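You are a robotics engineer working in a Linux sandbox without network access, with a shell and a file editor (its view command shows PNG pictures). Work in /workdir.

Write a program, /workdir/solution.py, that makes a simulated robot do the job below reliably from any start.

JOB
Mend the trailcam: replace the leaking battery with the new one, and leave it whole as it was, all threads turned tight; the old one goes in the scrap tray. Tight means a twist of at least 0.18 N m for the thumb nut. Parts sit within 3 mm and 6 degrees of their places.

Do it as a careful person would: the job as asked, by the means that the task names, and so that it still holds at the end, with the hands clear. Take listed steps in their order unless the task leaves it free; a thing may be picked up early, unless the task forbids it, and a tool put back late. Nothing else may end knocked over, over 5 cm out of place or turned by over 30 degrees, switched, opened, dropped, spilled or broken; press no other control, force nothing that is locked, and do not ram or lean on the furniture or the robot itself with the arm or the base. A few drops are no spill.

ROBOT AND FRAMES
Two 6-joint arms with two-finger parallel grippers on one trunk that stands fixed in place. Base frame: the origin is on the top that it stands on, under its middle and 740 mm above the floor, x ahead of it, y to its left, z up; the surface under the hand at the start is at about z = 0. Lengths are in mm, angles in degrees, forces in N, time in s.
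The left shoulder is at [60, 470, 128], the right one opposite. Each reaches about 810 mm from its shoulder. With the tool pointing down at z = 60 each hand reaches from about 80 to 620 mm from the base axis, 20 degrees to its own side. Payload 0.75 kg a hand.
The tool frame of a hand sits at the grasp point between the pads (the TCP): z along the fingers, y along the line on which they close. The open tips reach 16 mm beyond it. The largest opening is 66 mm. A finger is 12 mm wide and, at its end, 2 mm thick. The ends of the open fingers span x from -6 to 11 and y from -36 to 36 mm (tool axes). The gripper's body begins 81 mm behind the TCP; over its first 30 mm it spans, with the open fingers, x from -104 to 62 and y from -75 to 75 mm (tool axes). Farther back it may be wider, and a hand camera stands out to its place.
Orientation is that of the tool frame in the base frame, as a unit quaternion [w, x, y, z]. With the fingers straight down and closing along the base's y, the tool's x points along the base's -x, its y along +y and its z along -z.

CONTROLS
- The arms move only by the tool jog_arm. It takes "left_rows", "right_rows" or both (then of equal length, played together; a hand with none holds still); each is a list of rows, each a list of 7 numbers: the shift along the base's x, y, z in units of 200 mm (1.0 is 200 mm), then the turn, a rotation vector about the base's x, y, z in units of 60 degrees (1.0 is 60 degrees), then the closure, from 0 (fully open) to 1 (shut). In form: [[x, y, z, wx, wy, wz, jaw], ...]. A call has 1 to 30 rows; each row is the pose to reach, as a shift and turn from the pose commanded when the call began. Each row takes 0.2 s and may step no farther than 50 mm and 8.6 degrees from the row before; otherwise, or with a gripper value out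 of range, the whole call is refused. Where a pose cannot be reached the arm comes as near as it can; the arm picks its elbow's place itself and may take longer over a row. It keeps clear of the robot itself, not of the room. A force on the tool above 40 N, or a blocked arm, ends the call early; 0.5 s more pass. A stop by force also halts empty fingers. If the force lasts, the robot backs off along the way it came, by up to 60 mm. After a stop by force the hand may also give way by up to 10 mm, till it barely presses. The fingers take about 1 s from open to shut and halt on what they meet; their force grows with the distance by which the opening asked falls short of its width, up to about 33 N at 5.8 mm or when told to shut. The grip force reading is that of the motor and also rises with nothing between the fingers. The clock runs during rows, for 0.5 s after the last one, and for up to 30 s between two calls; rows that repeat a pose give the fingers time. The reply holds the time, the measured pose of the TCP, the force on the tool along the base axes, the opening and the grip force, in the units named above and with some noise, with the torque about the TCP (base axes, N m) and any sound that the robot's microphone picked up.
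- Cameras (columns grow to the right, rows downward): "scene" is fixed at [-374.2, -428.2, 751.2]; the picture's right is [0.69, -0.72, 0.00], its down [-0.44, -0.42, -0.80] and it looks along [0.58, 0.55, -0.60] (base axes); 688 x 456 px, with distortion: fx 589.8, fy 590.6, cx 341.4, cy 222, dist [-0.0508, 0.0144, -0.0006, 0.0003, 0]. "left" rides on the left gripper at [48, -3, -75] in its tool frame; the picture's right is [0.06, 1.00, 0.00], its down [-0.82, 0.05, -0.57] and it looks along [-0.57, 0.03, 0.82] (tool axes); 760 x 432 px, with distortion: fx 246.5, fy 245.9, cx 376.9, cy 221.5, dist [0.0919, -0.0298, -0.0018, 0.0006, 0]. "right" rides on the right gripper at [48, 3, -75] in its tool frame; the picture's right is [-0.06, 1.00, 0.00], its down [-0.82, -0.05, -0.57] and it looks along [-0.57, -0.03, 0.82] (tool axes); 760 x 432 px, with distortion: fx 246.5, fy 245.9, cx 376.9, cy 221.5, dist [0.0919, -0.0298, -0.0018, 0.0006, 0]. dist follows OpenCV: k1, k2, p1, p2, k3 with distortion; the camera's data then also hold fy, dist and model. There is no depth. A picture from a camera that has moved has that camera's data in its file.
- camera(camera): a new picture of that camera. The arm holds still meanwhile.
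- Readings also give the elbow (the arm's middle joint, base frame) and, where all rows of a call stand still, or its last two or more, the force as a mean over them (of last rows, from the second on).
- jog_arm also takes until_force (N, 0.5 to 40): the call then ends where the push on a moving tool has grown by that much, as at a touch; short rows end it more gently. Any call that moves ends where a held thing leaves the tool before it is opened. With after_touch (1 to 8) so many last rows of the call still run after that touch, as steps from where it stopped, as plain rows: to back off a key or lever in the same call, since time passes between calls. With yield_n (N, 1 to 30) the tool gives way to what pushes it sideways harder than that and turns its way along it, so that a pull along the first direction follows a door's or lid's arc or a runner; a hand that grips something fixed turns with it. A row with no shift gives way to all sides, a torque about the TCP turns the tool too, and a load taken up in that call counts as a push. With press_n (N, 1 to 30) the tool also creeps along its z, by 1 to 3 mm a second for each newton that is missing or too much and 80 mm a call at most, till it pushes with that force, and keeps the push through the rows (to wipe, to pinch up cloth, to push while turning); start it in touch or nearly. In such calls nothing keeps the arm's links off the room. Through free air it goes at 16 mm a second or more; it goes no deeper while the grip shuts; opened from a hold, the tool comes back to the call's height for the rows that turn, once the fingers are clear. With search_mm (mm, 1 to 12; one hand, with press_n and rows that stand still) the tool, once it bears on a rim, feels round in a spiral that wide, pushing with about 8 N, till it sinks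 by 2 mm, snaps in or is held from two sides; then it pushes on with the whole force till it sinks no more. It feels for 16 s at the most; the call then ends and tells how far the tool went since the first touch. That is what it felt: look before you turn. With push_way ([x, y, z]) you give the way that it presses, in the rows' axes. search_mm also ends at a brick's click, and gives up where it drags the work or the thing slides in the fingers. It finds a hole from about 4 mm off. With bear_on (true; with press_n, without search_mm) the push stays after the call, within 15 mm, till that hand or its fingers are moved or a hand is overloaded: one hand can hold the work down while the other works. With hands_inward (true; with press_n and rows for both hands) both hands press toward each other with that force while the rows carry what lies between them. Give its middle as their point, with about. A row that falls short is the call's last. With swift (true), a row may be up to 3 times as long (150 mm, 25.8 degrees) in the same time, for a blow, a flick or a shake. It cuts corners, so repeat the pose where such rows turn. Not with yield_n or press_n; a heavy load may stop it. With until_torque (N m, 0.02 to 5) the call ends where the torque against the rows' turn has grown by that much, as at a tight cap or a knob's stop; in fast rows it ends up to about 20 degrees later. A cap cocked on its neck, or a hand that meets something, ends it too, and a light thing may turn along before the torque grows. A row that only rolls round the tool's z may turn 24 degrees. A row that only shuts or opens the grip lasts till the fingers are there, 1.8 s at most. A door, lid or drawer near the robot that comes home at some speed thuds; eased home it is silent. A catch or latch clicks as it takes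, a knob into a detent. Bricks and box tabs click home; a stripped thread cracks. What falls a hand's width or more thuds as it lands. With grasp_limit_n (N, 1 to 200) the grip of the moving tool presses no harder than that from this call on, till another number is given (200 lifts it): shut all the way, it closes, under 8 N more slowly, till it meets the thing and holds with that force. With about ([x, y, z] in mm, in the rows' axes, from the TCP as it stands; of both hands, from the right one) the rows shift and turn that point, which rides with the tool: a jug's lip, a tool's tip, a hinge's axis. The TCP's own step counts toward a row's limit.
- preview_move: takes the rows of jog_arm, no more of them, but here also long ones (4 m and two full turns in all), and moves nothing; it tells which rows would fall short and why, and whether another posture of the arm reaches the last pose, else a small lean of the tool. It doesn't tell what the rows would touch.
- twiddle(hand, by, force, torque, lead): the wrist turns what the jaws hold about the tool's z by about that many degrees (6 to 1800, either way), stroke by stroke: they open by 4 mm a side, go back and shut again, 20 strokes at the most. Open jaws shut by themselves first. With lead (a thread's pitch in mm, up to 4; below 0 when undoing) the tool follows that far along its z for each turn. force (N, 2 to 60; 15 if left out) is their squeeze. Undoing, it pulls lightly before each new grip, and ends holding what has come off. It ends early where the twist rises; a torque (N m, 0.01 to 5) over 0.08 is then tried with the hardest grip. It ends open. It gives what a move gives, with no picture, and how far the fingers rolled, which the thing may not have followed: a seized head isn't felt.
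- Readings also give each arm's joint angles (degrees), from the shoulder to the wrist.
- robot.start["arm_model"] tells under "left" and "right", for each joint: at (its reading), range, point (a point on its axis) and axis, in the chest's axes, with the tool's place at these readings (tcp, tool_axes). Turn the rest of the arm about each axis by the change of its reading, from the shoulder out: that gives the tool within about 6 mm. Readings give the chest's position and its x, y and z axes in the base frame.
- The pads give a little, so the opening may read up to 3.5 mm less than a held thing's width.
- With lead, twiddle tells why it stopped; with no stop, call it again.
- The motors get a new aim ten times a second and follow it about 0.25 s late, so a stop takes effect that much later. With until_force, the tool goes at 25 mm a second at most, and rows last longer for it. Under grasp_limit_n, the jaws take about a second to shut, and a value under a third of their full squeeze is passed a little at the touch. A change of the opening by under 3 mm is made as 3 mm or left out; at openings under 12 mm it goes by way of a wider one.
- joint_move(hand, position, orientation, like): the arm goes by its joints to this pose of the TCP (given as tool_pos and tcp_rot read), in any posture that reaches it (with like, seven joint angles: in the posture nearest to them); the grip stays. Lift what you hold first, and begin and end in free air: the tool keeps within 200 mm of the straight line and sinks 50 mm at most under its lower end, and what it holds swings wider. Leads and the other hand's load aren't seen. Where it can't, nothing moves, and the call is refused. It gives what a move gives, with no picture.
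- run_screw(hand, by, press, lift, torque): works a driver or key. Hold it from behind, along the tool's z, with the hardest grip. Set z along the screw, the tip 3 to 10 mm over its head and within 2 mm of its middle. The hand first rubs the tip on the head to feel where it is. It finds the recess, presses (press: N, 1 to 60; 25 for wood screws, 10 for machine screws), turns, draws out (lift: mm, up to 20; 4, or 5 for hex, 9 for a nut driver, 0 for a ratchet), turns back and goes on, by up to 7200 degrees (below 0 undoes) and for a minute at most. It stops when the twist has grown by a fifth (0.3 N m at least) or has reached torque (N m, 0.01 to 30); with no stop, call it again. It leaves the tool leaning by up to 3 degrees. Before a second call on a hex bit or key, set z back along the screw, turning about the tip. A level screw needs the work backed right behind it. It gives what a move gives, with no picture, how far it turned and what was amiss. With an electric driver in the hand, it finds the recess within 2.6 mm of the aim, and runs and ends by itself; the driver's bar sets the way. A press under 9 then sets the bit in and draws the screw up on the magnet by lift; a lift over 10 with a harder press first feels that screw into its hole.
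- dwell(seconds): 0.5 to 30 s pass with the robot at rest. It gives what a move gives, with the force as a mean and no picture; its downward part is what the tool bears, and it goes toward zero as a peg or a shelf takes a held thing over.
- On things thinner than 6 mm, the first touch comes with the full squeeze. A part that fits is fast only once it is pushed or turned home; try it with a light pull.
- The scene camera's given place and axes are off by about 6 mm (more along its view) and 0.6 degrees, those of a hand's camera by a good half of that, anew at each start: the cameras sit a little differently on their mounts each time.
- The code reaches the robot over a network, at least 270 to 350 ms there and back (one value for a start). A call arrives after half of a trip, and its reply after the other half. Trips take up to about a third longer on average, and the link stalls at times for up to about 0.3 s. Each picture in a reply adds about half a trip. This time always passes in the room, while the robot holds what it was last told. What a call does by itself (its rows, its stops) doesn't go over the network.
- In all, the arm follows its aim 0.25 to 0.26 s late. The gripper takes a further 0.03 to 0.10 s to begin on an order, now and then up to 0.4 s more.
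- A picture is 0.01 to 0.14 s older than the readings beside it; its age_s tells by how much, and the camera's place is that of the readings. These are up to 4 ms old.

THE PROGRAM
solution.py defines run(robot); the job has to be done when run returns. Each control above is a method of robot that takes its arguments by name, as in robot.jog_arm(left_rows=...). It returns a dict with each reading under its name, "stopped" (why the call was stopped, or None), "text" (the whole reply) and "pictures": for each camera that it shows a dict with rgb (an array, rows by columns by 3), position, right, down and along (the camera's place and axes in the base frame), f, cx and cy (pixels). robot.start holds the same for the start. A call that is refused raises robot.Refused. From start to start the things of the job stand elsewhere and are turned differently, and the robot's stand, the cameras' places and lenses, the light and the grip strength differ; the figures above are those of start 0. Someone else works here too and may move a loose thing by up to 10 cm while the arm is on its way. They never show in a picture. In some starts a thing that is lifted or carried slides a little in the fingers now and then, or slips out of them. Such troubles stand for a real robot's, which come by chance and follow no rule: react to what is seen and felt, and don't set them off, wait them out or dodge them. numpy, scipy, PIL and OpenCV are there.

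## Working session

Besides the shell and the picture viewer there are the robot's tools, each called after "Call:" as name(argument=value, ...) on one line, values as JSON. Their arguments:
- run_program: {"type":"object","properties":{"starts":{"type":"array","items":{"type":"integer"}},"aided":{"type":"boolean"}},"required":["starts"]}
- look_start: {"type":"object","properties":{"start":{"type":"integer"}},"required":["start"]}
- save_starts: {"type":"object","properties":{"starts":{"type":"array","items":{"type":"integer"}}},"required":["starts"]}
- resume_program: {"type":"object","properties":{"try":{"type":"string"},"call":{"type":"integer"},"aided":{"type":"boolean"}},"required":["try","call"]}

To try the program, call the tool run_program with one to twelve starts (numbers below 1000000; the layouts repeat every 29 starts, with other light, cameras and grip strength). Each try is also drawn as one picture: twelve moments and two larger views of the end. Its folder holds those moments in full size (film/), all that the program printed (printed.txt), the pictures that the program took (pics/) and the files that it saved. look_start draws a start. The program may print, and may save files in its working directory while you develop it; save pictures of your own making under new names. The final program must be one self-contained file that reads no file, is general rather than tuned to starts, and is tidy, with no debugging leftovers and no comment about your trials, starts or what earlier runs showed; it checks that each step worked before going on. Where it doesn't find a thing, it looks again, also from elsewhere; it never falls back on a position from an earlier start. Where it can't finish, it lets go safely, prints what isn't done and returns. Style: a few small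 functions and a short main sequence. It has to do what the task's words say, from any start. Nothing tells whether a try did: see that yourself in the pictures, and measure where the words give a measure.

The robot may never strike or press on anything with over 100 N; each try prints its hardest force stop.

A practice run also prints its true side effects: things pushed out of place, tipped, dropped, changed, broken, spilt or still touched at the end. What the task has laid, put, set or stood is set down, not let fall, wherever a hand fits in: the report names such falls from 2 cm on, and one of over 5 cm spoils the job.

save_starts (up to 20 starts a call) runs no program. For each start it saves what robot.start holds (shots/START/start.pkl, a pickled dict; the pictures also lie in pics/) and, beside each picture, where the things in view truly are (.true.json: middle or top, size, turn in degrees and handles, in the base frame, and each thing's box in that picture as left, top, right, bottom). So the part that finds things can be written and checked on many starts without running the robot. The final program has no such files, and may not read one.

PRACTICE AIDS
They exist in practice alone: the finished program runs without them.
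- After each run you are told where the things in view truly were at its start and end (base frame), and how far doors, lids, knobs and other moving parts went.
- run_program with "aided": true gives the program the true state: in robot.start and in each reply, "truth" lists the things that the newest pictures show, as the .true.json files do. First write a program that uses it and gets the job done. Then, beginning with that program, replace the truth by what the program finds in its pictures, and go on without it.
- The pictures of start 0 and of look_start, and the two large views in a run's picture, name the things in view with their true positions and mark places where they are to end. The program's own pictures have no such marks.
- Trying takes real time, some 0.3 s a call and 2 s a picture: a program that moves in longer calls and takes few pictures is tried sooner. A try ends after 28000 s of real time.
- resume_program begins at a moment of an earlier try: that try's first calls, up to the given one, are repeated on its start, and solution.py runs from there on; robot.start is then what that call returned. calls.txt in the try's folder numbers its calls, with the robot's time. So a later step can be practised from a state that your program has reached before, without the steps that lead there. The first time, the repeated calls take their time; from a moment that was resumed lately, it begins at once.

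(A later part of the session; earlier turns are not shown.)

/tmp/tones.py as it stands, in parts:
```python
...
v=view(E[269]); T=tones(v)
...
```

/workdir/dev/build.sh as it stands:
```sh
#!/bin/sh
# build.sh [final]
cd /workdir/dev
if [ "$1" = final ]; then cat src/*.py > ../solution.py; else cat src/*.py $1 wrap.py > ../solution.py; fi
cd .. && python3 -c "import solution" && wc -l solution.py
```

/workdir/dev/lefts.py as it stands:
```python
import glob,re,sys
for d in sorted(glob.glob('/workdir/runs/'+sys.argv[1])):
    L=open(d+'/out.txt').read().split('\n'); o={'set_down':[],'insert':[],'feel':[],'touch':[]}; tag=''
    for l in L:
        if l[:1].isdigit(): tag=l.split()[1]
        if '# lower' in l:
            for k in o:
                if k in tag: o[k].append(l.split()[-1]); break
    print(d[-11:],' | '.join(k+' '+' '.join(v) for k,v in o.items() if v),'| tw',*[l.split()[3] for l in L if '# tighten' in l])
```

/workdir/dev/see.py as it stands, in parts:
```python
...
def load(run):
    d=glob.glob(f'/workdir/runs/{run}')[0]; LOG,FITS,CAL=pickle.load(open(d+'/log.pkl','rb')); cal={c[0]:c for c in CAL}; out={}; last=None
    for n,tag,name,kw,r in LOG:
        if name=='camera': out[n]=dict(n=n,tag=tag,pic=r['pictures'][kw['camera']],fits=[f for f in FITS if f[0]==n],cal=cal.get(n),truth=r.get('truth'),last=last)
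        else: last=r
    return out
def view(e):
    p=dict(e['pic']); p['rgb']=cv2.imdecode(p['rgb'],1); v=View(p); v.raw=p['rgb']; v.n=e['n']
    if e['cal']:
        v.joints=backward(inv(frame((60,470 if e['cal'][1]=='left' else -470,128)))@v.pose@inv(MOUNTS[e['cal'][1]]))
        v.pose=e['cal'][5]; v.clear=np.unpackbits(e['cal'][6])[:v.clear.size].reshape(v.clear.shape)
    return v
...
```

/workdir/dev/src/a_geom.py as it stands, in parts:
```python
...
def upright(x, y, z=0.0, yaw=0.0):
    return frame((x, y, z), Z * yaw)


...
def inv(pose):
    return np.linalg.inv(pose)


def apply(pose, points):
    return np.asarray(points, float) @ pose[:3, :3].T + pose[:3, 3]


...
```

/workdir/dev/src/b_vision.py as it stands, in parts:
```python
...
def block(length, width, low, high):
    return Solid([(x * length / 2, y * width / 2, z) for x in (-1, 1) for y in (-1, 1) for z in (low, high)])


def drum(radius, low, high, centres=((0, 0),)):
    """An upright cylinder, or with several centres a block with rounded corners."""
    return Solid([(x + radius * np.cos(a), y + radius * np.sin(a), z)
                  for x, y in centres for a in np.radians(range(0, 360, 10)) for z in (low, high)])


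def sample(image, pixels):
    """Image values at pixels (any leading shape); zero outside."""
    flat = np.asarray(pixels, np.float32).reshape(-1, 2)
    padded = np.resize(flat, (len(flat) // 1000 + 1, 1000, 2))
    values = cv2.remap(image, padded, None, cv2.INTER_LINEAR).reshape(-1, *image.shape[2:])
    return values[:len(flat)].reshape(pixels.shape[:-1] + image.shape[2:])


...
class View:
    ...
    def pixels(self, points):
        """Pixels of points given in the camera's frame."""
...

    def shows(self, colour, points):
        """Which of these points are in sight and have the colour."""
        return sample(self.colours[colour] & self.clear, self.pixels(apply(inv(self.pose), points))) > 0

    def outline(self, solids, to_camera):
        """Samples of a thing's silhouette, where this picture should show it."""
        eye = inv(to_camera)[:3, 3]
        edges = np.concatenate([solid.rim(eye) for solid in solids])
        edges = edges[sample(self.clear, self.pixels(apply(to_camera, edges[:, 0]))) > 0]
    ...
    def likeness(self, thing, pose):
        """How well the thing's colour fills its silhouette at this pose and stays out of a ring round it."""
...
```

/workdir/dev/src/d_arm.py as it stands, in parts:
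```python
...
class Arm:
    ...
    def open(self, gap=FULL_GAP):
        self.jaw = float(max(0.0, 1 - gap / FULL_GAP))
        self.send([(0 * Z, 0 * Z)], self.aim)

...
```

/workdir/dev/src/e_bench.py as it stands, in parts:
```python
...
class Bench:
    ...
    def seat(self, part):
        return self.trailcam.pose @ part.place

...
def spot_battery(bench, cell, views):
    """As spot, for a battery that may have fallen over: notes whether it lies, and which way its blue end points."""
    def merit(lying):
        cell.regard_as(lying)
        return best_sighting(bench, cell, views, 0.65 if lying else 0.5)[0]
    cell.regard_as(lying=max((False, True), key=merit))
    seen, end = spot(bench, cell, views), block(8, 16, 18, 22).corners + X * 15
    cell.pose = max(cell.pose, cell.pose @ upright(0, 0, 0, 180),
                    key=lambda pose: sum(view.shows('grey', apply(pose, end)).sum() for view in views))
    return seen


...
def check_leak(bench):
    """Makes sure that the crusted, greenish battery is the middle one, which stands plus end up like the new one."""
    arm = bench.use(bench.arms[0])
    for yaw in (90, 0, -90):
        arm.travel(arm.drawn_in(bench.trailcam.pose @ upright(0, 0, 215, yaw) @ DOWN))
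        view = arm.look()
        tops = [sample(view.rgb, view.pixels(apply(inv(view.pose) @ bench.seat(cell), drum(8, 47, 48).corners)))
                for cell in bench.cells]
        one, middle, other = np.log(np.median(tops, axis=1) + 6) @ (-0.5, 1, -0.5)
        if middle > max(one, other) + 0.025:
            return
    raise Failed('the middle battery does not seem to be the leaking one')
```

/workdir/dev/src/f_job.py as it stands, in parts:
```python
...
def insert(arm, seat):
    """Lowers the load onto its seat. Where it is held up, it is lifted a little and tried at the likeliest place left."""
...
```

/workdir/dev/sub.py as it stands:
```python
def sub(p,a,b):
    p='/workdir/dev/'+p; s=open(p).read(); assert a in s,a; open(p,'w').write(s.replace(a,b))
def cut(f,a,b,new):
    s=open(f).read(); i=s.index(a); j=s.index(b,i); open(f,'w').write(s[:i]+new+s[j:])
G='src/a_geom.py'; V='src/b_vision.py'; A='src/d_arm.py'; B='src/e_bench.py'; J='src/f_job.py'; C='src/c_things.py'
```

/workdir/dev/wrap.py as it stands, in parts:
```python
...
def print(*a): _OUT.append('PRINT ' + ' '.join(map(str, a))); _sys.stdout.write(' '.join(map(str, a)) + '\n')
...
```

```bash
cd /workdir/dev && cat > /tmp/p.py <<'EOF'
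import sys; sys.path.insert(0,'/workdir/dev')
from see import *
for run,n0,at,yaw in (('020_start11',128,(163.7,163.3),3),('020_start20',59,(179.7,156.6),-9),('020_start20',189,(134.4,154.3),164.5),('020_start24',64,(131.8,171),-7),('021_start11',60,(167.2,165.8),6.5),('030_start111',348,(229.4,195.3),104),('030_start111',366,(229.4,195.3),104)):
    E=load(run); V=[view(E[n]) for n in sorted(E) if n>=n0][:5]; o=[]
    for p in (upright(*at,0,yaw),upright(*at,0,yaw+180)):
        end=block(5,16,20,22).samples[:,0]+X*18
        red=np.median([sample(v.rgb,v.pixels(apply(inv(v.pose)@p,end)))[:,0] for v in V],axis=1)
        o+=[sum(v.shows('grey',apply(p,block(8,16,18,22).corners+X*15)).sum() for v in V),red.round(0)]
    print(run,*o)
EOF
python3 /tmp/p.py
```

```text
020_start11 0 [159. 135. 166. 164. 153.] 40 [36. 29. 38. 35. 33.]
020_start20 8 [200. 195. 201. 208. 197.] 40 [60. 54. 55. 58. 54.]
020_start20 40 [43. 47. 48. 52. 48.] 0 [197. 205. 193. 200. 203.]
020_start24 0 [178. 168. 189. 172. 169.] 40 [36. 33. 45. 39. 39.]
021_start11 0 [151. 140. 145. 143. 131.] 40 [35. 32. 33. 30. 28.]
030_start111 26 [142. 154. 144. 140. 148.] 30 [235. 250. 233. 227. 239.]
030_start111 32 [143. 136. 128. 145. 151.] 30 [240. 226. 214. 237. 246.]
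```

```bash
cd /workdir/dev && python3 - <<'EOF'
from sub import *
sub(V,'''    def shows(self, colour, points):
        """Which of these points are in sight and have the colour."""
        return sample(self.colours[colour] & self.clear, self.pixels(apply(inv(self.pose), points))) > 0
''','''    def shows(self, colour, points):
        """Which of these points are in sight and have the colour."""
        return sample(self.colours[colour] & self.clear, self.pixels(apply(inv(self.pose), points))) > 0

    def tone(self, points):
        """The typical red, green and blue at these points."""
        return np.median(sample(self.rgb, self.pixels(apply(inv(self.pose), points))), axis=0)
''')
sub(B,"and which way its blue end points","and which way its dark minus end points")
sub(B,"block(8, 16, 18, 22).corners + X * 15","block(5, 16, 20, 22).samples[:, 0] + X * 18")
sub(B,'''max(cell.pose, cell.pose @ upright(0, 0, 0, 180),
                    key=lambda pose: sum(view.shows('grey', apply(pose, end)).sum() for view in views))''','''min(cell.pose, cell.pose @ upright(0, 0, 0, 180),
                    key=lambda pose: sum(view.likeness(cell, pose) * view.tone(apply(pose, end))[0] for view in views))''')
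cut(B,"        tops = [sample(","        if middle >",'''        tops = np.array([view.tone(apply(bench.seat(cell), drum(8, 47, 48).corners)) for cell in bench.cells])
        one, middle, other = np.log(tops + 6) @ (-0.5, 1, -0.5)
''')
EOF
./build.sh
```

```text
1402 solution.py
```

Call:
run_program(starts=[112,113,114,115,116,117,118,119,120,121,122,123])

```text
start 112: the program ran to its end; ended at 1029 s after 492 calls; force stops 0; side effects: none; picture: runs/033_start112/film.png
truly, at the start (base frame, mm): new battery middle [138.0, -175.0, 25.0], turned -45.0 degrees; top cover middle [140.0, 70.0, 145.0], turned -90.0 degrees; thumb nut middle [140.0, 126.0, 174.0], turned -90.0 degrees; thumb nut middle [140.0, 14.0, 174.0], turned -90.0 degrees; cam scrap top [59.0, 270.0, 4.0], turned 68.0 degrees; leaflet middle [386.0, 477.0, 133.0], turned -101.0 degrees; mug middle [498.0, -443.0, 48.0], turned -60.0 degrees; scrap tray middle [59.0, 270.0, 13.0], turned 68.0 degrees
truly, at the end (base frame, mm): battery middle [140.0, 100.0, 122.0], turned -90.0 degrees; battery middle [140.0, 40.0, 122.0], turned -90.0 degrees; new battery middle [139.0, 70.0, 122.0], turned -95.0 degrees; contact bar middle [529.0, 214.0, 6.0], turned -126.0 degrees; top cover middle [400.0, 56.0, 20.0], turned -122.0 degrees; thumb nut middle [310.0, 112.0, 9.0], turned 20.0 degrees; thumb nut middle [191.0, 243.0, 9.0], turned -110.0 degrees; leaking battery middle [60.0, 269.0, 29.0], turned -92.0 degrees; cam scrap top [59.0, 269.0, 4.0], turned 68.0 degrees; leaflet middle [380.0, 479.0, 133.0], turned -102.0 degrees; mug middle [498.0, -443.0, 48.0], turned -60.0 degrees; scrap tray middle [59.0, 269.0, 13.0], turned 68.0 degrees
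fit contact bar: the fingers did not close on it
fit contact bar: the fingers did not close on it
fit contact bar: the fingers did not close on it
fit contact bar: the fingers did not close on it
fit contact bar: the fingers did not close on it
Stopped, as the contact bar could not be handled. Not done: fit contact bar, fit cover, fit thumb nut, fit thumb nut

start 113: the program ran to its end; ended at 1479 s after 681 calls; force stops 0; side effects: none; picture: runs/033_start113/film.png
truly, at the start (base frame, mm): new battery middle [215.0, 257.0, 25.0], turned -131.0 degrees; top cover middle [190.0, 120.0, 145.0], turned -90.0 degrees; thumb nut middle [190.0, 176.0, 174.0], turned -90.0 degrees; thumb nut middle [190.0, 64.0, 174.0], turned -90.0 degrees; leaflet middle [417.0, 328.0, 133.0], turned -107.0 degrees; mug middle [548.0, -393.0, 48.0], turned -60.0 degrees; scrap tray middle [101.0, 268.0, 13.0], turned -129.0 degrees
truly, at the end (base frame, mm): top cover middle [189.0, 120.0, 145.0], turned -90.0 degrees; thumb nut middle [190.0, 176.0, 174.0], turned 128.0 degrees; thumb nut middle [190.0, 64.0, 174.0], turned 150.0 degrees; leaking battery middle [100.0, 266.0, 29.0], turned -108.0 degrees; cam scrap top [101.0, 266.0, 4.0], turned -129.0 degrees; leaflet middle [417.0, 328.0, 133.0], turned -107.0 degrees; scrap tray middle [101.0, 266.0, 13.0], turned -129.0 degrees; mug middle [548.0, -393.0, 48.0], turned -60.0 degrees
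The trailcam is mended.

start 114: the program ran to its end; ended at 1403 s after 669 calls; force stops 0; side effects: none; picture: runs/033_start114/film.png
truly, at the start (base frame, mm): new battery middle [287.0, 46.0, 25.0], turned -14.0 degrees; top cover middle [140.0, 70.0, 145.0], turned -90.0 degrees; thumb nut middle [140.0, 126.0, 174.0], turned -90.0 degrees; thumb nut middle [140.0, 14.0, 174.0], turned -90.0 degrees; cam scrap top [75.0, 225.0, 4.0], turned -170.0 degrees; leaflet middle [354.0, 383.0, 133.0], turned -98.0 degrees; mug middle [498.0, -443.0, 48.0], turned -60.0 degrees
truly, at the end (base frame, mm): contact bar middle [140.0, 70.0, 153.0], turned -90.0 degrees; top cover middle [140.0, 70.0, 145.0], turned -90.0 degrees; thumb nut middle [140.0, 126.0, 174.0], turned 79.0 degrees; thumb nut middle [140.0, 14.0, 174.0], turned 133.0 degrees; leaking battery middle [77.0, 227.0, 29.0], turned -120.0 degrees; cam scrap top [75.0, 225.0, 4.0], turned -170.0 degrees; leaflet middle [354.0, 383.0, 133.0], turned -98.0 degrees; mug middle [498.0, -443.0, 48.0], turned -60.0 degrees; scrap tray middle [75.0, 225.0, 13.0], turned -170.0 degrees
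fit thumb nut: it has been moved
The trailcam is mended.

start 115: the program ran to its end; ended at 2220 s after 1136 calls; force stops 0; side effects: none; picture: runs/033_start115/film.png
truly, at the start (base frame, mm): new battery middle [165.0, -163.0, 25.0], turned -155.0 degrees; top cover middle [190.0, 120.0, 145.0], turned -90.0 degrees; thumb nut middle [190.0, 176.0, 174.0], turned -90.0 degrees; thumb nut middle [190.0, 64.0, 174.0], turned -90.0 degrees; cam scrap top [138.0, 281.0, 4.0], turned -62.0 degrees; leaflet middle [488.0, 403.0, 133.0], turned -81.0 degrees; scrap tray middle [138.0, 281.0, 13.0], turned -62.0 degrees; mug middle [548.0, -393.0, 48.0], turned -60.0 degrees
truly, at the end (base frame, mm): top cover middle [191.0, 121.0, 145.0], turned -90.0 degrees; thumb nut middle [190.0, 176.0, 174.0], turned 156.0 degrees; thumb nut middle [190.0, 64.0, 174.0], turned 134.0 degrees; leaking battery middle [137.0, 281.0, 29.0], turned -121.0 degrees; cam scrap top [138.0, 280.0, 4.0], turned -62.0 degrees; leaflet middle [488.0, 403.0, 133.0], turned -81.0 degrees; scrap tray middle [138.0, 280.0, 13.0], turned -62.0 degrees; mug middle [548.0, -393.0, 48.0], turned -60.0 degrees
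fit cover: stopped in row 13 (left hand): the held thing left the tool; the commanded pose is now the measured one
fit cover: it does not go in
fit thumb nut: it has been moved
The trailcam is mended.

start 116: the program ran to its end; ended at 1533 s after 767 calls; force stops 0; side effects: none; picture: runs/033_start116/film.png
truly, at the start (base frame, mm): new battery middle [149.0, -170.0, 25.0], turned -37.0 degrees; top cover middle [140.0, -30.0, 145.0], turned -90.0 degrees; thumb nut middle [140.0, 26.0, 174.0], turned -90.0 degrees; thumb nut middle [140.0, -86.0, 174.0], turned -90.0 degrees; leaflet middle [450.0, 368.0, 133.0], turned -103.0 degrees
truly, at the end (base frame, mm): battery middle [140.0, -1.0, 122.0], turned -89.0 degrees; battery middle [139.0, -59.0, 122.0], turned -79.0 degrees; new battery middle [148.0, -26.0, 139.0], turned 124.0 degrees; contact bar middle [139.0, -30.0, 157.0], turned -90.0 degrees; top cover middle [60.0, -237.0, 20.0], turned -30.0 degrees; thumb nut middle [238.0, -222.0, 9.0], turned -29.0 degrees; thumb nut middle [312.0, -132.0, 9.0], turned -28.0 degrees; leaking battery middle [110.0, 154.0, 29.0], turned -143.0 degrees; cam scrap top [108.0, 153.0, 4.0], turned -53.0 degrees; leaflet middle [450.0, 368.0, 133.0], turned -103.0 degrees; mug middle [497.0, -543.0, 48.0], turned -60.0 degrees; scrap tray middle [108.0, 153.0, 13.0], turned -53.0 degrees
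fit contact bar: it does not sit in its place
fit contact bar: it does not sit in its place
fit contact bar: it does not sit in its place
fit contact bar: it does not sit in its place
fit contact bar: it does not sit in its place
Stopped, as the contact bar could not be handled. Not done: fit contact bar, fit cover, fit thumb nut, fit thumb nut

start 117: the program ran to its end; ended at 1409 s after 649 calls; force stops 0; side effects: none; picture: runs/033_start117/film.png
truly, at the start (base frame, mm): new battery middle [154.0, 55.0, 25.0], turned -15.0 degrees; top cover middle [290.0, 120.0, 145.0], turned -90.0 degrees; thumb nut middle [290.0, 176.0, 174.0], turned -90.0 degrees; thumb nut middle [290.0, 64.0, 174.0], turned -90.0 degrees; cam scrap top [279.0, 347.0, 4.0], turned -58.0 degrees; scrap tray middle [279.0, 347.0, 13.0], turned -58.0 degrees; leaflet middle [532.0, 450.0, 133.0], turned -77.0 degrees
truly, at the end (base frame, mm): contact bar middle [290.0, 120.0, 153.0], turned -90.0 degrees; top cover middle [291.0, 120.0, 145.0], turned -90.0 degrees; thumb nut middle [290.0, 176.0, 174.0], turned 109.0 degrees; thumb nut middle [290.0, 64.0, 174.0], turned 140.0 degrees; leaking battery middle [279.0, 346.0, 29.0], turned -21.0 degrees; cam scrap top [279.0, 347.0, 4.0], turned -58.0 degrees; scrap tray middle [279.0, 347.0, 13.0], turned -58.0 degrees; leaflet middle [532.0, 450.0, 133.0], turned -77.0 degrees
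The trailcam is mended.

start 118: the program ran to its end; ended at 1578 s after 740 calls; force stops 0; side effects: none; picture: runs/033_start118/film.png
truly, at the start (base frame, mm): new battery middle [99.0, 87.0, 25.0], turned 165.0 degrees; top cover middle [240.0, 70.0, 145.0], turned -90.0 degrees; thumb nut middle [240.0, 126.0, 174.0], turned -90.0 degrees; thumb nut middle [240.0, 14.0, 174.0], turned -90.0 degrees; cam scrap top [251.0, 267.0, 4.0], turned 75.0 degrees; leaflet middle [457.0, 391.0, 133.0], turned -92.0 degrees; scrap tray middle [251.0, 267.0, 13.0], turned 75.0 degrees; mug middle [598.0, -443.0, 48.0], turned -60.0 degrees
truly, at the end (base frame, mm): top cover middle [240.0, 70.0, 145.0], turned -90.0 degrees; thumb nut middle [240.0, 126.0, 174.0], turned 121.0 degrees; thumb nut middle [240.0, 14.0, 174.0], turned 137.0 degrees; leaking battery middle [254.0, 267.0, 29.0], turned -45.0 degrees; cam scrap top [252.0, 266.0, 4.0], turned 75.0 degrees; leaflet middle [457.0, 391.0, 133.0], turned -92.0 degrees; scrap tray middle [252.0, 266.0, 13.0], turned 75.0 degrees; mug middle [598.0, -443.0, 48.0], turned -60.0 degrees
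The trailcam is mended.

start 119: the program ran to its end; ended at 1391 s after 679 calls; force stops 0; side effects: none; picture: runs/033_start119/film.png
truly, at the start (base frame, mm): new battery middle [277.0, 123.0, 25.0], turned -124.0 degrees; top cover middle [140.0, 70.0, 145.0], turned -90.0 degrees; thumb nut middle [140.0, 126.0, 174.0], turned -90.0 degrees; thumb nut middle [140.0, 14.0, 174.0], turned -90.0 degrees; cam scrap top [39.0, 262.0, 4.0], turned -111.0 degrees; leaflet middle [364.0, 393.0, 133.0], turned -75.0 degrees; mug middle [498.0, -443.0, 48.0], turned -60.0 degrees
truly, at the end (base frame, mm): top cover middle [140.0, 70.0, 145.0], turned -90.0 degrees; thumb nut middle [140.0, 126.0, 174.0], turned 64.0 degrees; thumb nut middle [140.0, 14.0, 174.0], turned 124.0 degrees; leaking battery middle [39.0, 263.0, 29.0], turned -102.0 degrees; cam scrap top [39.0, 261.0, 4.0], turned -111.0 degrees; leaflet middle [364.0, 393.0, 133.0], turned -75.0 degrees; mug middle [498.0, -443.0, 48.0], turned -60.0 degrees; scrap tray middle [39.0, 261.0, 13.0], turned -111.0 degrees
fit cover: stopped in row 6 (left hand): the held thing left the tool; the commanded pose is now the measured one
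The trailcam is mended.

start 120: the program ran to its end; ended at 1429 s after 680 calls; force stops 0; side effects: none; picture: runs/033_start120/film.png
truly, at the start (base frame, mm): new battery middle [290.0, 237.0, 25.0], turned -164.0 degrees; top cover middle [240.0, 70.0, 145.0], turned -90.0 degrees; thumb nut middle [240.0, 126.0, 174.0], turned -90.0 degrees; thumb nut middle [240.0, 14.0, 174.0], turned -90.0 degrees; leaflet middle [513.0, 471.0, 133.0], turned -91.0 degrees; mug middle [598.0, -443.0, 48.0], turned -60.0 degrees; scrap tray middle [101.0, 249.0, 13.0], turned -108.0 degrees
truly, at the end (base frame, mm): top cover middle [239.0, 71.0, 145.0], turned -90.0 degrees; thumb nut middle [240.0, 126.0, 174.0], turned 125.0 degrees; thumb nut middle [240.0, 14.0, 174.0], turned 120.0 degrees; leaking battery middle [101.0, 249.0, 29.0], turned -78.0 degrees; cam scrap top [101.0, 247.0, 4.0], turned -108.0 degrees; leaflet middle [513.0, 471.0, 133.0], turned -91.0 degrees; scrap tray middle [101.0, 247.0, 13.0], turned -108.0 degrees; mug middle [598.0, -443.0, 48.0], turned -60.0 degrees
The trailcam is mended.

start 121: the program ran to its end; ended at 1367 s after 647 calls; force stops 0; side effects: none; picture: runs/033_start121/film.png
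truly, at the start (base frame, mm): new battery middle [117.0, 34.0, 25.0], turned -137.0 degrees; top cover middle [290.0, 120.0, 145.0], turned -90.0 degrees; thumb nut middle [290.0, 176.0, 174.0], turned -90.0 degrees; thumb nut middle [290.0, 64.0, 174.0], turned -90.0 degrees; cam scrap top [185.0, 271.0, 4.0], turned 14.0 degrees; scrap tray middle [185.0, 271.0, 13.0], turned 14.0 degrees
truly, at the end (base frame, mm): top cover middle [290.0, 121.0, 145.0], turned -90.0 degrees; thumb nut middle [290.0, 176.0, 174.0], turned 114.0 degrees; thumb nut middle [290.0, 64.0, 174.0], turned 138.0 degrees; leaking battery middle [189.0, 270.0, 29.0], turned -55.0 degrees; cam scrap top [185.0, 271.0, 4.0], turned 14.0 degrees; scrap tray middle [185.0, 271.0, 13.0], turned 14.0 degrees
The trailcam is mended.

start 122: the program ran to its end; ended at 1478 s after 683 calls; force stops 0; side effects: none; picture: runs/033_start122/film.png
truly, at the start (base frame, mm): new battery middle [316.0, -9.0, 25.0], turned 40.0 degrees; top cover middle [240.0, 70.0, 145.0], turned -90.0 degrees; thumb nut middle [240.0, 126.0, 174.0], turned -90.0 degrees; thumb nut middle [240.0, 14.0, 174.0], turned -90.0 degrees; cam scrap top [307.0, 236.0, 4.0], turned -80.0 degrees; scrap tray middle [307.0, 236.0, 13.0], turned -80.0 degrees; mug middle [598.0, -443.0, 48.0], turned -60.0 degrees; leaflet middle [539.0, 476.0, 133.0], turned -92.0 degrees
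truly, at the end (base frame, mm): top cover middle [239.0, 70.0, 145.0], turned -90.0 degrees; thumb nut middle [240.0, 126.0, 174.0], turned 126.0 degrees; thumb nut middle [240.0, 14.0, 174.0], turned 139.0 degrees; leaking battery middle [309.0, 237.0, 29.0], turned -45.0 degrees; cam scrap top [307.0, 236.0, 4.0], turned -80.0 degrees; leaflet middle [539.0, 476.0, 133.0], turned -92.0 degrees; scrap tray middle [307.0, 236.0, 13.0], turned -80.0 degrees; mug middle [598.0, -443.0, 48.0], turned -60.0 degrees
The trailcam is mended.

start 123: the program ran to its end; ended at 1685 s after 790 calls; force stops 0; side effects: none; picture: runs/033_start123/film.png
truly, at the start (base frame, mm): new battery middle [313.0, 68.0, 25.0], turned -49.0 degrees; top cover middle [190.0, 120.0, 145.0], turned -90.0 degrees; thumb nut middle [190.0, 176.0, 174.0], turned -90.0 degrees; thumb nut middle [190.0, 64.0, 174.0], turned -90.0 degrees; cam scrap top [122.0, 307.0, 4.0], turned -161.0 degrees; leaflet middle [524.0, 431.0, 133.0], turned -81.0 degrees; mug middle [548.0, -393.0, 48.0], turned -60.0 degrees; scrap tray middle [122.0, 307.0, 13.0], turned -161.0 degrees
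truly, at the end (base frame, mm): top cover middle [189.0, 121.0, 145.0], turned -90.0 degrees; thumb nut middle [190.0, 176.0, 174.0], turned 107.0 degrees; thumb nut middle [190.0, 64.0, 174.0], turned 136.0 degrees; leaking battery middle [122.0, 307.0, 29.0], turned -61.0 degrees; cam scrap top [122.0, 306.0, 4.0], turned -161.0 degrees; leaflet middle [524.0, 431.0, 133.0], turned -81.0 degrees; scrap tray middle [122.0, 306.0, 13.0], turned -161.0 degrees; mug middle [548.0, -393.0, 48.0], turned -60.0 degrees
fit new battery: it has been moved
The trailcam is mended.
```

```bash
cd /workdir/dev && python3 lefts.py '033_*'; awk '/fit\/take/{f=1} f' ../runs/033_start116/out.txt | grep -v "# settle\|# sightings\|# best\|settle/move\|# move" | cut -c1-160 | head -70
```

```text
33_start112 set_down -0.2 -0.8 1.6 44.3 -0.1 0.0 | insert 6.4 | feel -0.0 | touch 0.1 | tw
33_start113 set_down -1.4 1.1 0.3 1.2 0.2 1.5 | insert 2.0 19.6 19.6 1.4 0.8 4.5 4.8 | feel -0.0 -0.1 -0.2 0.8 0.8 | touch 0.7 | tw 0.29 0.36
33_start114 set_down -0.4 4.1 2.6 1.3 0.2 | insert 5.7 1.3 0.5 4.5 4.6 | feel 0.1 0.3 0.1 0.9 0.9 | touch 0.1 | tw 0.31 0.30
33_start115 set_down -0.9 -0.5 2.0 1.8 0.2 -1.0 2.0 | insert 8.9 0.9 16.4 16.0 3.5 3.5 3.4 5.4 3.3 3.1 3.3 5.4 3.0 3.2 5.3 2.8 2.9 6.9 6.6 6.7 2.6 2.5 16.2 4.1 4.0 4.1 5.9 4.0 3.7 3.8 3.8 -0.4 4.5 4.9 | feel 0.0 0.0 -0.2 0.6 1.0 | touch -0.1 | tw 0.30 0.30
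33_start116 set_down 0.3 0.2 0.5 2.5 0.5 0.0 0.4 | insert 25.6 24.8 24.6 24.7 23.0 23.1 22.9 23.2 22.9 23.7 20.9 21.1 22.1 19.2 6.7 2.3 6.0 5.5 5.3 | feel 0.5 5.0 4.4 4.7 4.3 3.5 | touch -0.8 | tw
33_start117 set_down -1.0 -1.7 3.5 0.5 1.1 | insert 2.3 0.5 4.1 0.1 4.1 4.5 | feel 0.2 0.2 0.4 0.9 0.8 | touch -0.3 | tw 0.29 0.32
33_start118 set_down -2.0 -2.6 -0.1 -0.0 0.1 | insert 5.8 18.8 0.4 4.2 0.2 10.4 4.2 4.8 | feel 0.4 0.5 0.4 0.9 1.0 | touch -0.3 | tw 0.32 0.33
33_start119 set_down -2.0 -0.0 0.6 2.1 -0.5 | insert 2.6 1.0 -0.1 5.0 5.0 | feel 0.5 0.1 0.0 1.0 1.0 | touch -0.5 | tw 0.30 0.32
33_start120 set_down -1.0 -0.3 2.0 1.2 -0.1 | insert 6.4 0.9 0.5 4.7 11.0 5.0 | feel 0.3 0.2 0.2 0.7 1.1 | touch -0.1 | tw 0.36 0.35
33_start121 set_down -0.8 -0.1 1.7 2.6 0.6 | insert 6.3 0.6 0.5 4.8 4.7 | feel 0.1 0.2 0.1 0.9 1.0 | touch -0.2 | tw 0.30 0.34
33_start122 set_down -0.7 -1.4 2.2 1.5 1.0 -0.2 | insert 7.3 1.1 0.5 4.6 5.1 | feel -0.0 -0.1 0.1 0.9 1.0 | touch -0.0 | tw 0.30 0.31
33_start123 set_down 0.3 0.4 2.6 2.1 1.0 -1.9 | insert 7.2 19.8 19.8 19.5 19.5 19.3 1.2 0.4 5.1 4.8 | feel 0.3 0.3 0.2 1.0 1.0 | touch 0.2 | tw 0.29 0.32
370 fit/take/pick_up/open t=787.1 r p=[253.9, -424.0, 321.4] j7=-3.0 F=[-1.5, 0.8, -2.6] Tz=-0.09 gap=65.8/0.0 
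371 take/pick_up/hover/travel/move t=792.1 r p=[195.4, -303.4, 261.3] j7=87.8 F=[0.0, -1.2, 4.2] Tz=0.0 gap=65.8/0.0 
372 take/pick_up/hover/travel/move t=796.9 r p=[142.2, -200.3, 211.7] j7=156.2 F=[2.8, 6.5, 1.8] Tz=0.0 gap=65.8/0.1 
373 take/pick_up/hover/travel/move t=799.0 r p=[142.6, -201.0, 137.8] j7=154.7 F=[0.7, 1.4, 0.3] Tz=0.01 gap=65.8/0.0 
374 fit/take/pick_up/hover/look PICTURE right
      # spot new battery True [ 160.3 -166.     0. ] yaw 0.0 z [0. 0. 1.]
      # fit share 0.97 n 72 x [ 0.07  0.93  0.17  0.01 -0.   -0.  ]
      # hover right new battery [ 160.4 -165.1    0.2] yaw 90.0 z [0. 0. 1.] grip [ 160.4 -171.2   40.8] yaw 90.0 z [ 0.    0.26 -0.97]
375 fit/take/pick_up/move t=801.8 r p=[145.1, -182.6, 77.1] j7=153.9 F=[1.5, 1.9, -0.9] Tz=0.06 gap=65.8/0.0 
376 fit/take/pick_up/look PICTURE right
      # likeness new battery 0.91
377 fit/take/pick_up/grasp/open t=803.6 r p=[144.9, -182.5, 77.1] j7=153.9 F=[-0.7, 0.1, -0.7] Tz=0.0 gap=45.7/0.1 
380 fit/take/pick_up/grasp/move t=809.4 r p=[146.9, -171.2, 42.1] j7=153.0 F=[-1.1, 0.0, 0.0] Tz=0.04 gap=45.7/0.0 
382 take/pick_up/grasp/close_on/shut t=812.5 r p=[146.5, -172.1, 40.9] j7=153.0 F=[2.1, 3.5, 0.5] Tz=0.0 gap=24.5/31.8 
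383 fit/take/pick_up/lift/move t=816.1 r p=[144.1, -173.3, 80.4] j7=155.6 F=[-0.8, -2.2, -2.3] Tz=-0.01 gap=24.5/32.1 
384 fit/take/pick_up/check_hold/look PICTURE right
      # fit share 0.58 n 89 x [-0.16  0.28 -0.61  0.06 -0.01 -0.  ]
      # fit share 0.58 n 89 x [-0.15  0.28 -0.61  0.06 -0.01 -0.  ]
      # fit share 0.58 n 89 x [-0.16  0.28 -0.61  0.06 -0.01 -0.  ]
      # check_hold new battery [-7.46 -0.03 -0.07] [ 0.11 15.03 -0.1 ]
385 take/hand_over/set_down/travel/move t=820.2 r p=[140.1, -176.7, 237.5] j7=159.7 F=[-0.2, -3.9, -3.3] Tz=0.07 gap=24.5/32.4 
386 take/hand_over/set_down/travel/move t=824.6 r p=[163.2, -244.9, 237.8] j7=74.4 F=[-0.1, 0.4, -1.9] Tz=-0.08 gap=24.5/31.5 
387 take/hand_over/set_down/travel/move t=829.0 r p=[183.2, -301.3, 234.3] j7=0.3 F=[-1.7, 0.1, -3.2] Tz=0.01 gap=24.5/32.1 
388 take/hand_over/set_down/travel/move t=832.1 r p=[181.6, -300.0, 77.4] j7=-0.3 F=[4.3, 4.1, -2.7] Tz=-0.03 gap=24.5/32.1 
389 take/hand_over/set_down/check_hold/look PICTURE right
      # fit share 0.47 n 91 x [-0.69  0.03 -1.91  0.02  0.02  0.  ]
      # fit share 0.47 n 91 x [-0.7   0.02 -1.93  0.01  0.02  0.  ]
      # fit share 0.47 n 91 x [-0.69  0.02 -1.92  0.02  0.02  0.  ]
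      # check_hold new battery [-7.46 -0.03 -0.07] [ 0.11 15.03 -0.1 ]
390 fit/take/hand_over/set_down/move t=834.9 r p=[181.9, -299.9, 50.7] j7=-0.4 F=[-0.8, 0.2, -2.8] Tz=-0.07 gap=24.5/32.0 
391 take/hand_over/set_down/lower/move t=836.9 r p=[181.9, -299.4, 47.4] j7=-0.2 F=[2.2, 3.0, -0.9] Tz=0.08 gap=24.5/31.9 
392 take/hand_over/set_down/lower/move t=839.0 r p=[182.2, -299.6, 44.3] j7=0.1 F=[4.7, 3.7, -1.5] Tz=-0.06 gap=24.5/31.8 
393 take/hand_over/set_down/lower/move t=841.0 r p=[181.4, -300.1, 41.3] j7=0.3 F=[-1.5, -3.0, -1.5] Tz=-0.03 gap=24.5/31.6 
394 take/hand_over/set_down/lower/move t=843.0 r p=[182.2, -299.0, 39.3] j7=0.4 F=[0.7, 0.3, -2.4] Tz=-0.05 gap=24.5/31.6 
395 take/hand_over/set_down/lower/move t=845.1 r p=[182.3, -298.9, 39.3] j7=0.1 F=[-1.8, -1.3, 7.8] Tz=0.06 gap=24.5/31.5 
396 take/hand_over/set_down/lower/move t=847.1 r p=[182.2, -298.8, 39.1] j7=0.1 F=[2.8, 1.1, 14.4] Tz=0.12 gap=24.5/32.2 
      # lower left 0.4
397 fit/take/hand_over/set_down/move t=848.7 r p=[182.3, -298.8, 39.2] j7=0.1 F=[2.5, 4.0, -0.9] Tz=0.04 gap=24.5/31.6 
398 take/hand_over/set_down/let_go/open t=849.9 r p=[182.1, -298.5, 39.2] j7=0.2 F=[2.3, 1.8, -2.0] Tz=-0.05 gap=39.5/0.1 
399 take/hand_over/set_down/let_go/move t=852.8 r p=[182.0, -297.8, 76.3] j7=0.7 F=[0.5, -0.3, -2.5] Tz=-0.07 gap=39.5/0.1 
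400 fit/take/hand_over/pick_up/open t=854.2 r p=[181.6, -297.4, 76.5] j7=0.6 F=[1.5, 1.7, -2.5] Tz=0.01 gap=65.5/0.1 
401 hand_over/pick_up/hover/travel/move t=856.9 r p=[179.0, -303.1, 214.2] j7=1.0 F=[-4.1, -4.5, -4.2] Tz=-0.06 gap=65.5/0.1 
402 hand_over/pick_up/hover/travel/move t=858.9 r p=[178.6, -304.7, 215.3] j7=1.3 F=[0.5, -0.6, -1.3] Tz=-0.03 gap=65.5/0.2 
403 hand_over/pick_up/hover/travel/move t=860.9 r p=[178.6, -302.3, 140.1] j7=1.6 F=[-1.2, -1.9, -3.6] Tz=-0.07 gap=65.5/0.0 
404 take/hand_over/pick_up/hover/look PICTURE right
      # spot new battery True [ 198.2 -303.7    0.5] yaw 180.0 z [0. 0. 1.]
      # fit share 0.81 n 136 x [ 0.47  1.07 -0.09 -0.06  0.13  0.  ]
      # hover right new battery [ 197.8 -304.7    0.4] yaw -130.4 z [0. 0. 1.] grip [ 199.8 -302.4   40.4] yaw -130.4 z [ 0.  0. -1.]
405 fit/take/hand_over/pick_up/move t=863.8 r p=[180.3, -301.9, 75.2] j7=1.5 F=[0.5, -0.3, -1.5] Tz=-0.09 gap=65.5/0.1 
406 fit/take/hand_over/pick_up/look PICTURE right
      # likeness new battery 0.83
407 take/hand_over/pick_up/grasp/open t=865.5 r p=[179.8, -301.6, 75.3] j7=1.7 F=[4.6, 4.8, -0.7] Tz=-0.03 gap=45.5/0.0 
409 take/hand_over/pick_up/grasp/move t=870.0 r p=[181.1, -302.3, 40.3] j7=1.9 F=[-3.1, -4.8, -0.7] Tz=-0.02 gap=45.5/0.0 
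412 hand_over/pick_up/grasp/close_on/shut t=874.6 r p=[180.2, -301.8, 39.8] j7=1.5 F=[1.1, -0.4, -0.1] Tz=-0.01 gap=24.6/31.9 
413 take/hand_over/pick_up/lift/move t=878.3 r p=[179.6, -302.2, 80.3] j7=1.5 F=[-0.2, 0.4, -2.5] Tz=0.03 gap=24.6/31.9 
414 take/hand_over/pick_up/check_hold/look PICTURE right
      # fit share 0.96 n 68 x [-0.79 -0.69 -0.04  0.1   0.88 -0.  ]
      # fit share 0.96 n 68 x [-0.79 -0.69 -0.04  0.1   0.88 -0.  ]
      # fit share 0.96 n 68 x [-0.79 -0.69 -0.04  0.1   0.88 -0.  ]
      # check_hold new battery [-1.72  0.35 -0.35] [0.3  1.02 0.03]
415 fit/insert/travel/move t=882.1 r p=[177.8, -305.5, 236.8] j7=1.9 F=[0.5, 0.8, 0.6] Tz=-0.01 gap=24.6/32.2 
416 fit/insert/travel/move t=886.2 r p=[132.8, -30.1, 237.7] j7=-10.8 F=[1.0, 2.2, 1.0] Tz=0.0 gap=24.6/31.7 
417 fit/insert/travel/move t=888.0 r p=[135.6, -28.5, 200.7] j7=-11.0 F=[-0.5, -5.1, -6.2] Tz=0.01 gap=24.6/32.2 
418 fit/insert/check_hold/look PICTURE right
      # fit share 0.87 n 68 x [ 0.1  -0.26 -0.03  0.03  0.03 -0.01]
      # fit share 0.87 n 68 x [ 0.1  -0.22 -0.09  0.    0.05 -0.  ]
      # fit share 0.87 n 68 x [ 0.1  -0.26 -0.03  0.03  0.03 -0.  ]
      # check_hold new battery [-1.66  0.13 -0.44] [0.3  1.06 0.02]
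423 fit/insert/lower/move t=897.1 r p=[134.2, -29.4, 190.6] j7=-11.0 F=[-1.0, -6.8, -5.6] Tz=-0.04 gap=24.6/32.4 
424 fit/insert/lower/move t=899.2 r p=[134.3, -28.4, 188.5] j7=-11.0 F=[-0.2, -3.8, -3.7] Tz=-0.04 gap=24.6/32.4 
```

```bash
cd /workdir/dev && sed -n '/^424 /,/fit\/feel/p' ../runs/033_start116/out.txt | grep -B2 "# lower" | grep -v "^--" | cut -c1-150; sed -n '/^424 /,/# lower/p' ../runs/033_start116/out.txt | cut -c1-140; ls ../runs/033_start116/film; grep PICT ../runs/033_start116/out.txt | awk '$1>418' | head -8
```

```text
431 fit/insert/lower/move t=913.4 r p=[134.4, -27.5, 164.8] j7=-10.9 F=[0.4, 6.7, 9.9] Tz=0.02 gap=24.5/32.6 
      # move to [148.6 -23.5 160.3] err [0.3 0.7 2.7] dq [-0.05 -0.15 -0.3   0.06  0.12  0.14] press 5.7
      # lower left 25.6
444 fit/insert/lower/move t=936.7 r p=[133.5, -26.2, 164.1] j7=-11.2 F=[2.9, 10.7, 8.5] Tz=0.02 gap=24.5/31.9 
      # move to [148.2 -22.8 159.3] err [-0.2  1.3  2.9] dq [-0.01 -0.14 -0.35  0.14  0.05 -0.15] press 4.5
      # lower left 24.8
451 fit/insert/lower/move t=949.7 r p=[134.4, -27.8, 163.8] j7=-11.0 F=[-1.6, -5.3, -3.5] Tz=-0.05 gap=24.5/32.1 
      # move to [149.4 -23.9 158.9] err [-0.4  0.7  3.1] dq [ 0.1  -0.2  -0.29 -0.08  0.14  0.22] press 2.8
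      # lower left 24.6
463 fit/insert/lower/move t=970.8 r p=[133.2, -28.5, 163.9] j7=-11.0 F=[0.4, 10.2, 9.8] Tz=-0.02 gap=24.5/32.3 
      # move to [148.3 -24.3 159.2] err [-0.5  0.4  2.9] dq [ 0.01 -0.32 -0.08  0.14 -0.03  0.02] press 3.0
      # lower left 24.7
474 fit/insert/lower/move t=990.6 r p=[135.0, -26.2, 162.2] j7=-11.2 F=[-1.5, -5.4, 0.5] Tz=-0.03 gap=24.5/31.9 
      # move to [149.1 -21.8 157.2] err [0.4 0.2 3.2] dq [-0.03 -0.31 -0.15 -0.05  0.06 -0.02] press 4.7
      # lower left 23.0
487 fit/insert/lower/move t=1013.8 r p=[135.0, -26.8, 162.3] j7=-11.3 F=[-0.9, 1.5, 5.4] Tz=0.02 gap=24.5/31.3 
      # move to [149.9 -23.  157.9] err [-0.4  0.9  2.6] dq [ 0.05 -0.15 -0.27  0.04  0.08 -0.1 ] press 4.7
      # lower left 23.1
493 fit/insert/lower/move t=1025.1 r p=[132.9, -26.4, 162.1] j7=-11.0 F=[-1.8, -6.0, -2.3] Tz=-0.03 gap=24.5/32.1 
      # move to [147.8 -22.3 157.2] err [-0.4  0.5  3. ] dq [ 0.05 -0.37 -0.03  0.04 -0.15 -0.12] press 3.7
      # lower left 22.9
503 fit/insert/lower/move t=1043.4 r p=[134.2, -27.5, 162.4] j7=-11.1 F=[-0.2, 5.2, 7.8] Tz=0.02 gap=24.5/32.2 
      # move to [149.  -24.5 157.8] err [-0.3  1.6  2.7] dq [ 0.   -0.08 -0.41  0.16  0.05 -0.18] press 5.5
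      # lower left 23.2
512 fit/insert/lower/move t=1059.6 r p=[135.2, -27.5, 162.1] j7=-11.3 F=[1.2, 9.8, 4.8] Tz=0.03 gap=24.5/32.2 
      # move to [150.  -23.7 157.3] err [-0.3  0.8  3. ] dq [ 0.05 -0.35 -0.05  0.01 -0.2  -0.11] press 2.9
      # lower left 22.9
524 fit/insert/lower/move t=1080.7 r p=[134.7, -29.6, 162.9] j7=-11.0 F=[-1.5, -4.0, 4.1] Tz=-0.04 gap=24.5/32.1 
      # move to [148.5 -24.8 158.2] err [ 0.8 -0.2  2.9] dq [-0.1  -0.42  0.07 -0.03 -0.12 -0.01] press 4.9
      # lower left 23.7
533 fit/insert/lower/move t=1097.8 r p=[133.3, -25.8, 160.1] j7=-11.0 F=[-1.5, 1.1, 5.2] Tz=-0.02 gap=24.5/32.0 
      # move to [147.4 -22.6 155.5] err [0.4 1.3 2.8] dq [ 0.03 -0.29 -0.12 -0.11 -0.29 -0.12] press 3.7
      # lower left 20.9
540 fit/insert/lower/move t=1110.8 r p=[135.3, -26.4, 160.3] j7=-11.3 F=[1.7, 10.7, 10.2] Tz=0.08 gap=24.5/31.7 
      # move to [150.4 -22.  155.6] err [-0.6  0.3  2.9] dq [ 0.04 -0.21 -0.24  0.07  0.22 -0.13] press 3.5
      # lower left 21.1
550 fit/insert/lower/move t=1128.7 r p=[133.2, -28.3, 161.3] j7=-10.9 F=[1.0, 6.5, 5.5] Tz=0.03 gap=24.5/32.1 
      # move to [147.4 -24.3 156.5] err [0.3 0.6 3. ] dq [-0.03 -0.33 -0.09  0.   -0.11  0.02] press 4.6
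      # lower left 22.1
559 fit/insert/lower/move t=1145.7 r p=[134.5, -24.5, 158.5] j7=-11.5 F=[0.3, 2.1, 7.5] Tz=0.07 gap=24.5/31.9 
      # move to [149.1 -20.6 153.7] err [-0.3  0.6  2.9] dq [ 0.03 -0.31 -0.09  0.03 -0.09 -0.15] press 6.0
      # lower left 19.2
424 fit/insert/lower/move t=899.2 r p=[134.3, -28.4, 188.5] j7=-11.0 F=[-0.2, -3.8, -3.7] Tz=-0.04 gap=24.6/32.4 
      # move to [148.6 -23.5 185.8] err [0.2 0.3 0.9] dq [-0.01  0.06 -0.25 -0.02  0.2   0.01] press 0.0
425 fit/insert/lower/move t=901.3 r p=[134.1, -28.9, 186.6] j7=-11.0 F=[-0.1, 0.0, -0.2] Tz=0.01 gap=24.6/31.5 
      # move to [148.6 -23.5 183.7] err [ 0.  -0.3  1.1] dq [ 0.   -0.07 -0.11 -0.02  0.18 -0.01] press 0.3
426 fit/insert/lower/move t=903.3 r p=[134.7, -28.2, 183.5] j7=-11.1 F=[0.6, 1.2, 0.1] Tz=-0.01 gap=24.6/32.2 
      # move to [148.6 -23.5 181.8] err [ 0.6  0.4 -0.1] dq [-0.03  0.03 -0.03 -0.09 -0.09 -0.08] press 1.0
427 fit/insert/lower/move t=905.3 r p=[134.3, -29.2, 176.6] j7=-10.7 F=[0.6, 1.4, -2.5] Tz=-0.03 gap=24.5/32.2 
      # move to [148.6 -23.5 175.7] err [ 0.3 -0.8 -0.9] dq [-0.03 -0.03  0.22 -0.05 -0.04  0.33] press 0.0
428 fit/insert/lower/move t=907.3 r p=[134.4, -28.2, 172.0] j7=-11.0 F=[-0.2, -1.9, -1.9] Tz=0.04 gap=24.5/32.1 
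      # move to [148.6 -23.5 168.8] err [0.3 0.1 1.4] dq [-0.05 -0.1  -0.11  0.02  0.06 -0.09] press 0.0
429 fit/insert/lower/move t=909.4 r p=[134.0, -30.1, 166.6] j7=-10.7 F=[-2.1, -6.7, -4.1] Tz=-0.03 gap=24.5/32.2 
      # move to [148.6 -23.5 167.2] err [ 0.  -1.9 -2.4] dq [-0.05 -0.15  0.69  0.03 -0.3   0.34] press 1.1
430 fit/insert/lower/move t=911.4 r p=[134.3, -27.9, 165.1] j7=-11.2 F=[1.5, 10.3, 9.3] Tz=0.0 gap=24.5/31.8 
      # move to [148.6 -23.5 158.8] err [0.2 0.3 4.5] dq [-0.04 -0.45 -0.19  0.03  0.07 -0.18] press 0.0
431 fit/insert/lower/move t=913.4 r p=[134.4, -27.5, 164.8] j7=-10.9 F=[0.4, 6.7, 9.9] Tz=0.02 gap=24.5/32.6 
      # move to [148.6 -23.5 160.3] err [0.3 0.7 2.7] dq [-0.05 -0.15 -0.3   0.06  0.12  0.14] press 5.7
      # lower left 25.6
00_0s.png
01_43s.png
02_113s.png
03_164s.png
04_262s.png
05_365s.png
06_562s.png
07_770s.png
08_948s.png
09_1109s.png
10_1366s.png
11_1533s.png
577 fit/take/pick_up/hover/look PICTURE right
579 fit/take/pick_up/look PICTURE right
588 fit/take/pick_up/check_hold/look PICTURE right
592 fit/insert/check_hold/look PICTURE right
626 fit/insert/check_hold/look PICTURE right
667 fit/insert/check_hold/look PICTURE right
703 fit/insert/check_hold/look PICTURE right
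742 fit/insert/check_hold/look PICTURE right
```

```bash
cd /workdir/dev && python3 see.py 033_start116 414 418 592 c=3 crop=250,0,510,300 s=2 && python3 - <<'EOF'
from PIL import Image
a=Image.open('/workdir/pics/a.png'); fs=[Image.open(f'/workdir/runs/033_start116/film/{n}.png') for n in ('08_948s','09_1109s')]
print(fs[0].size)
W=max(a.width,sum(f.width for f in fs)); im=Image.new('RGB',(W,a.height+fs[0].height)); im.paste(a,(0,0))
for i,f in enumerate(fs): im.paste(f,(i*f.width,a.height))
im.save('/workdir/pics/a.png')
EOF
```

```text
(640, 400)
```

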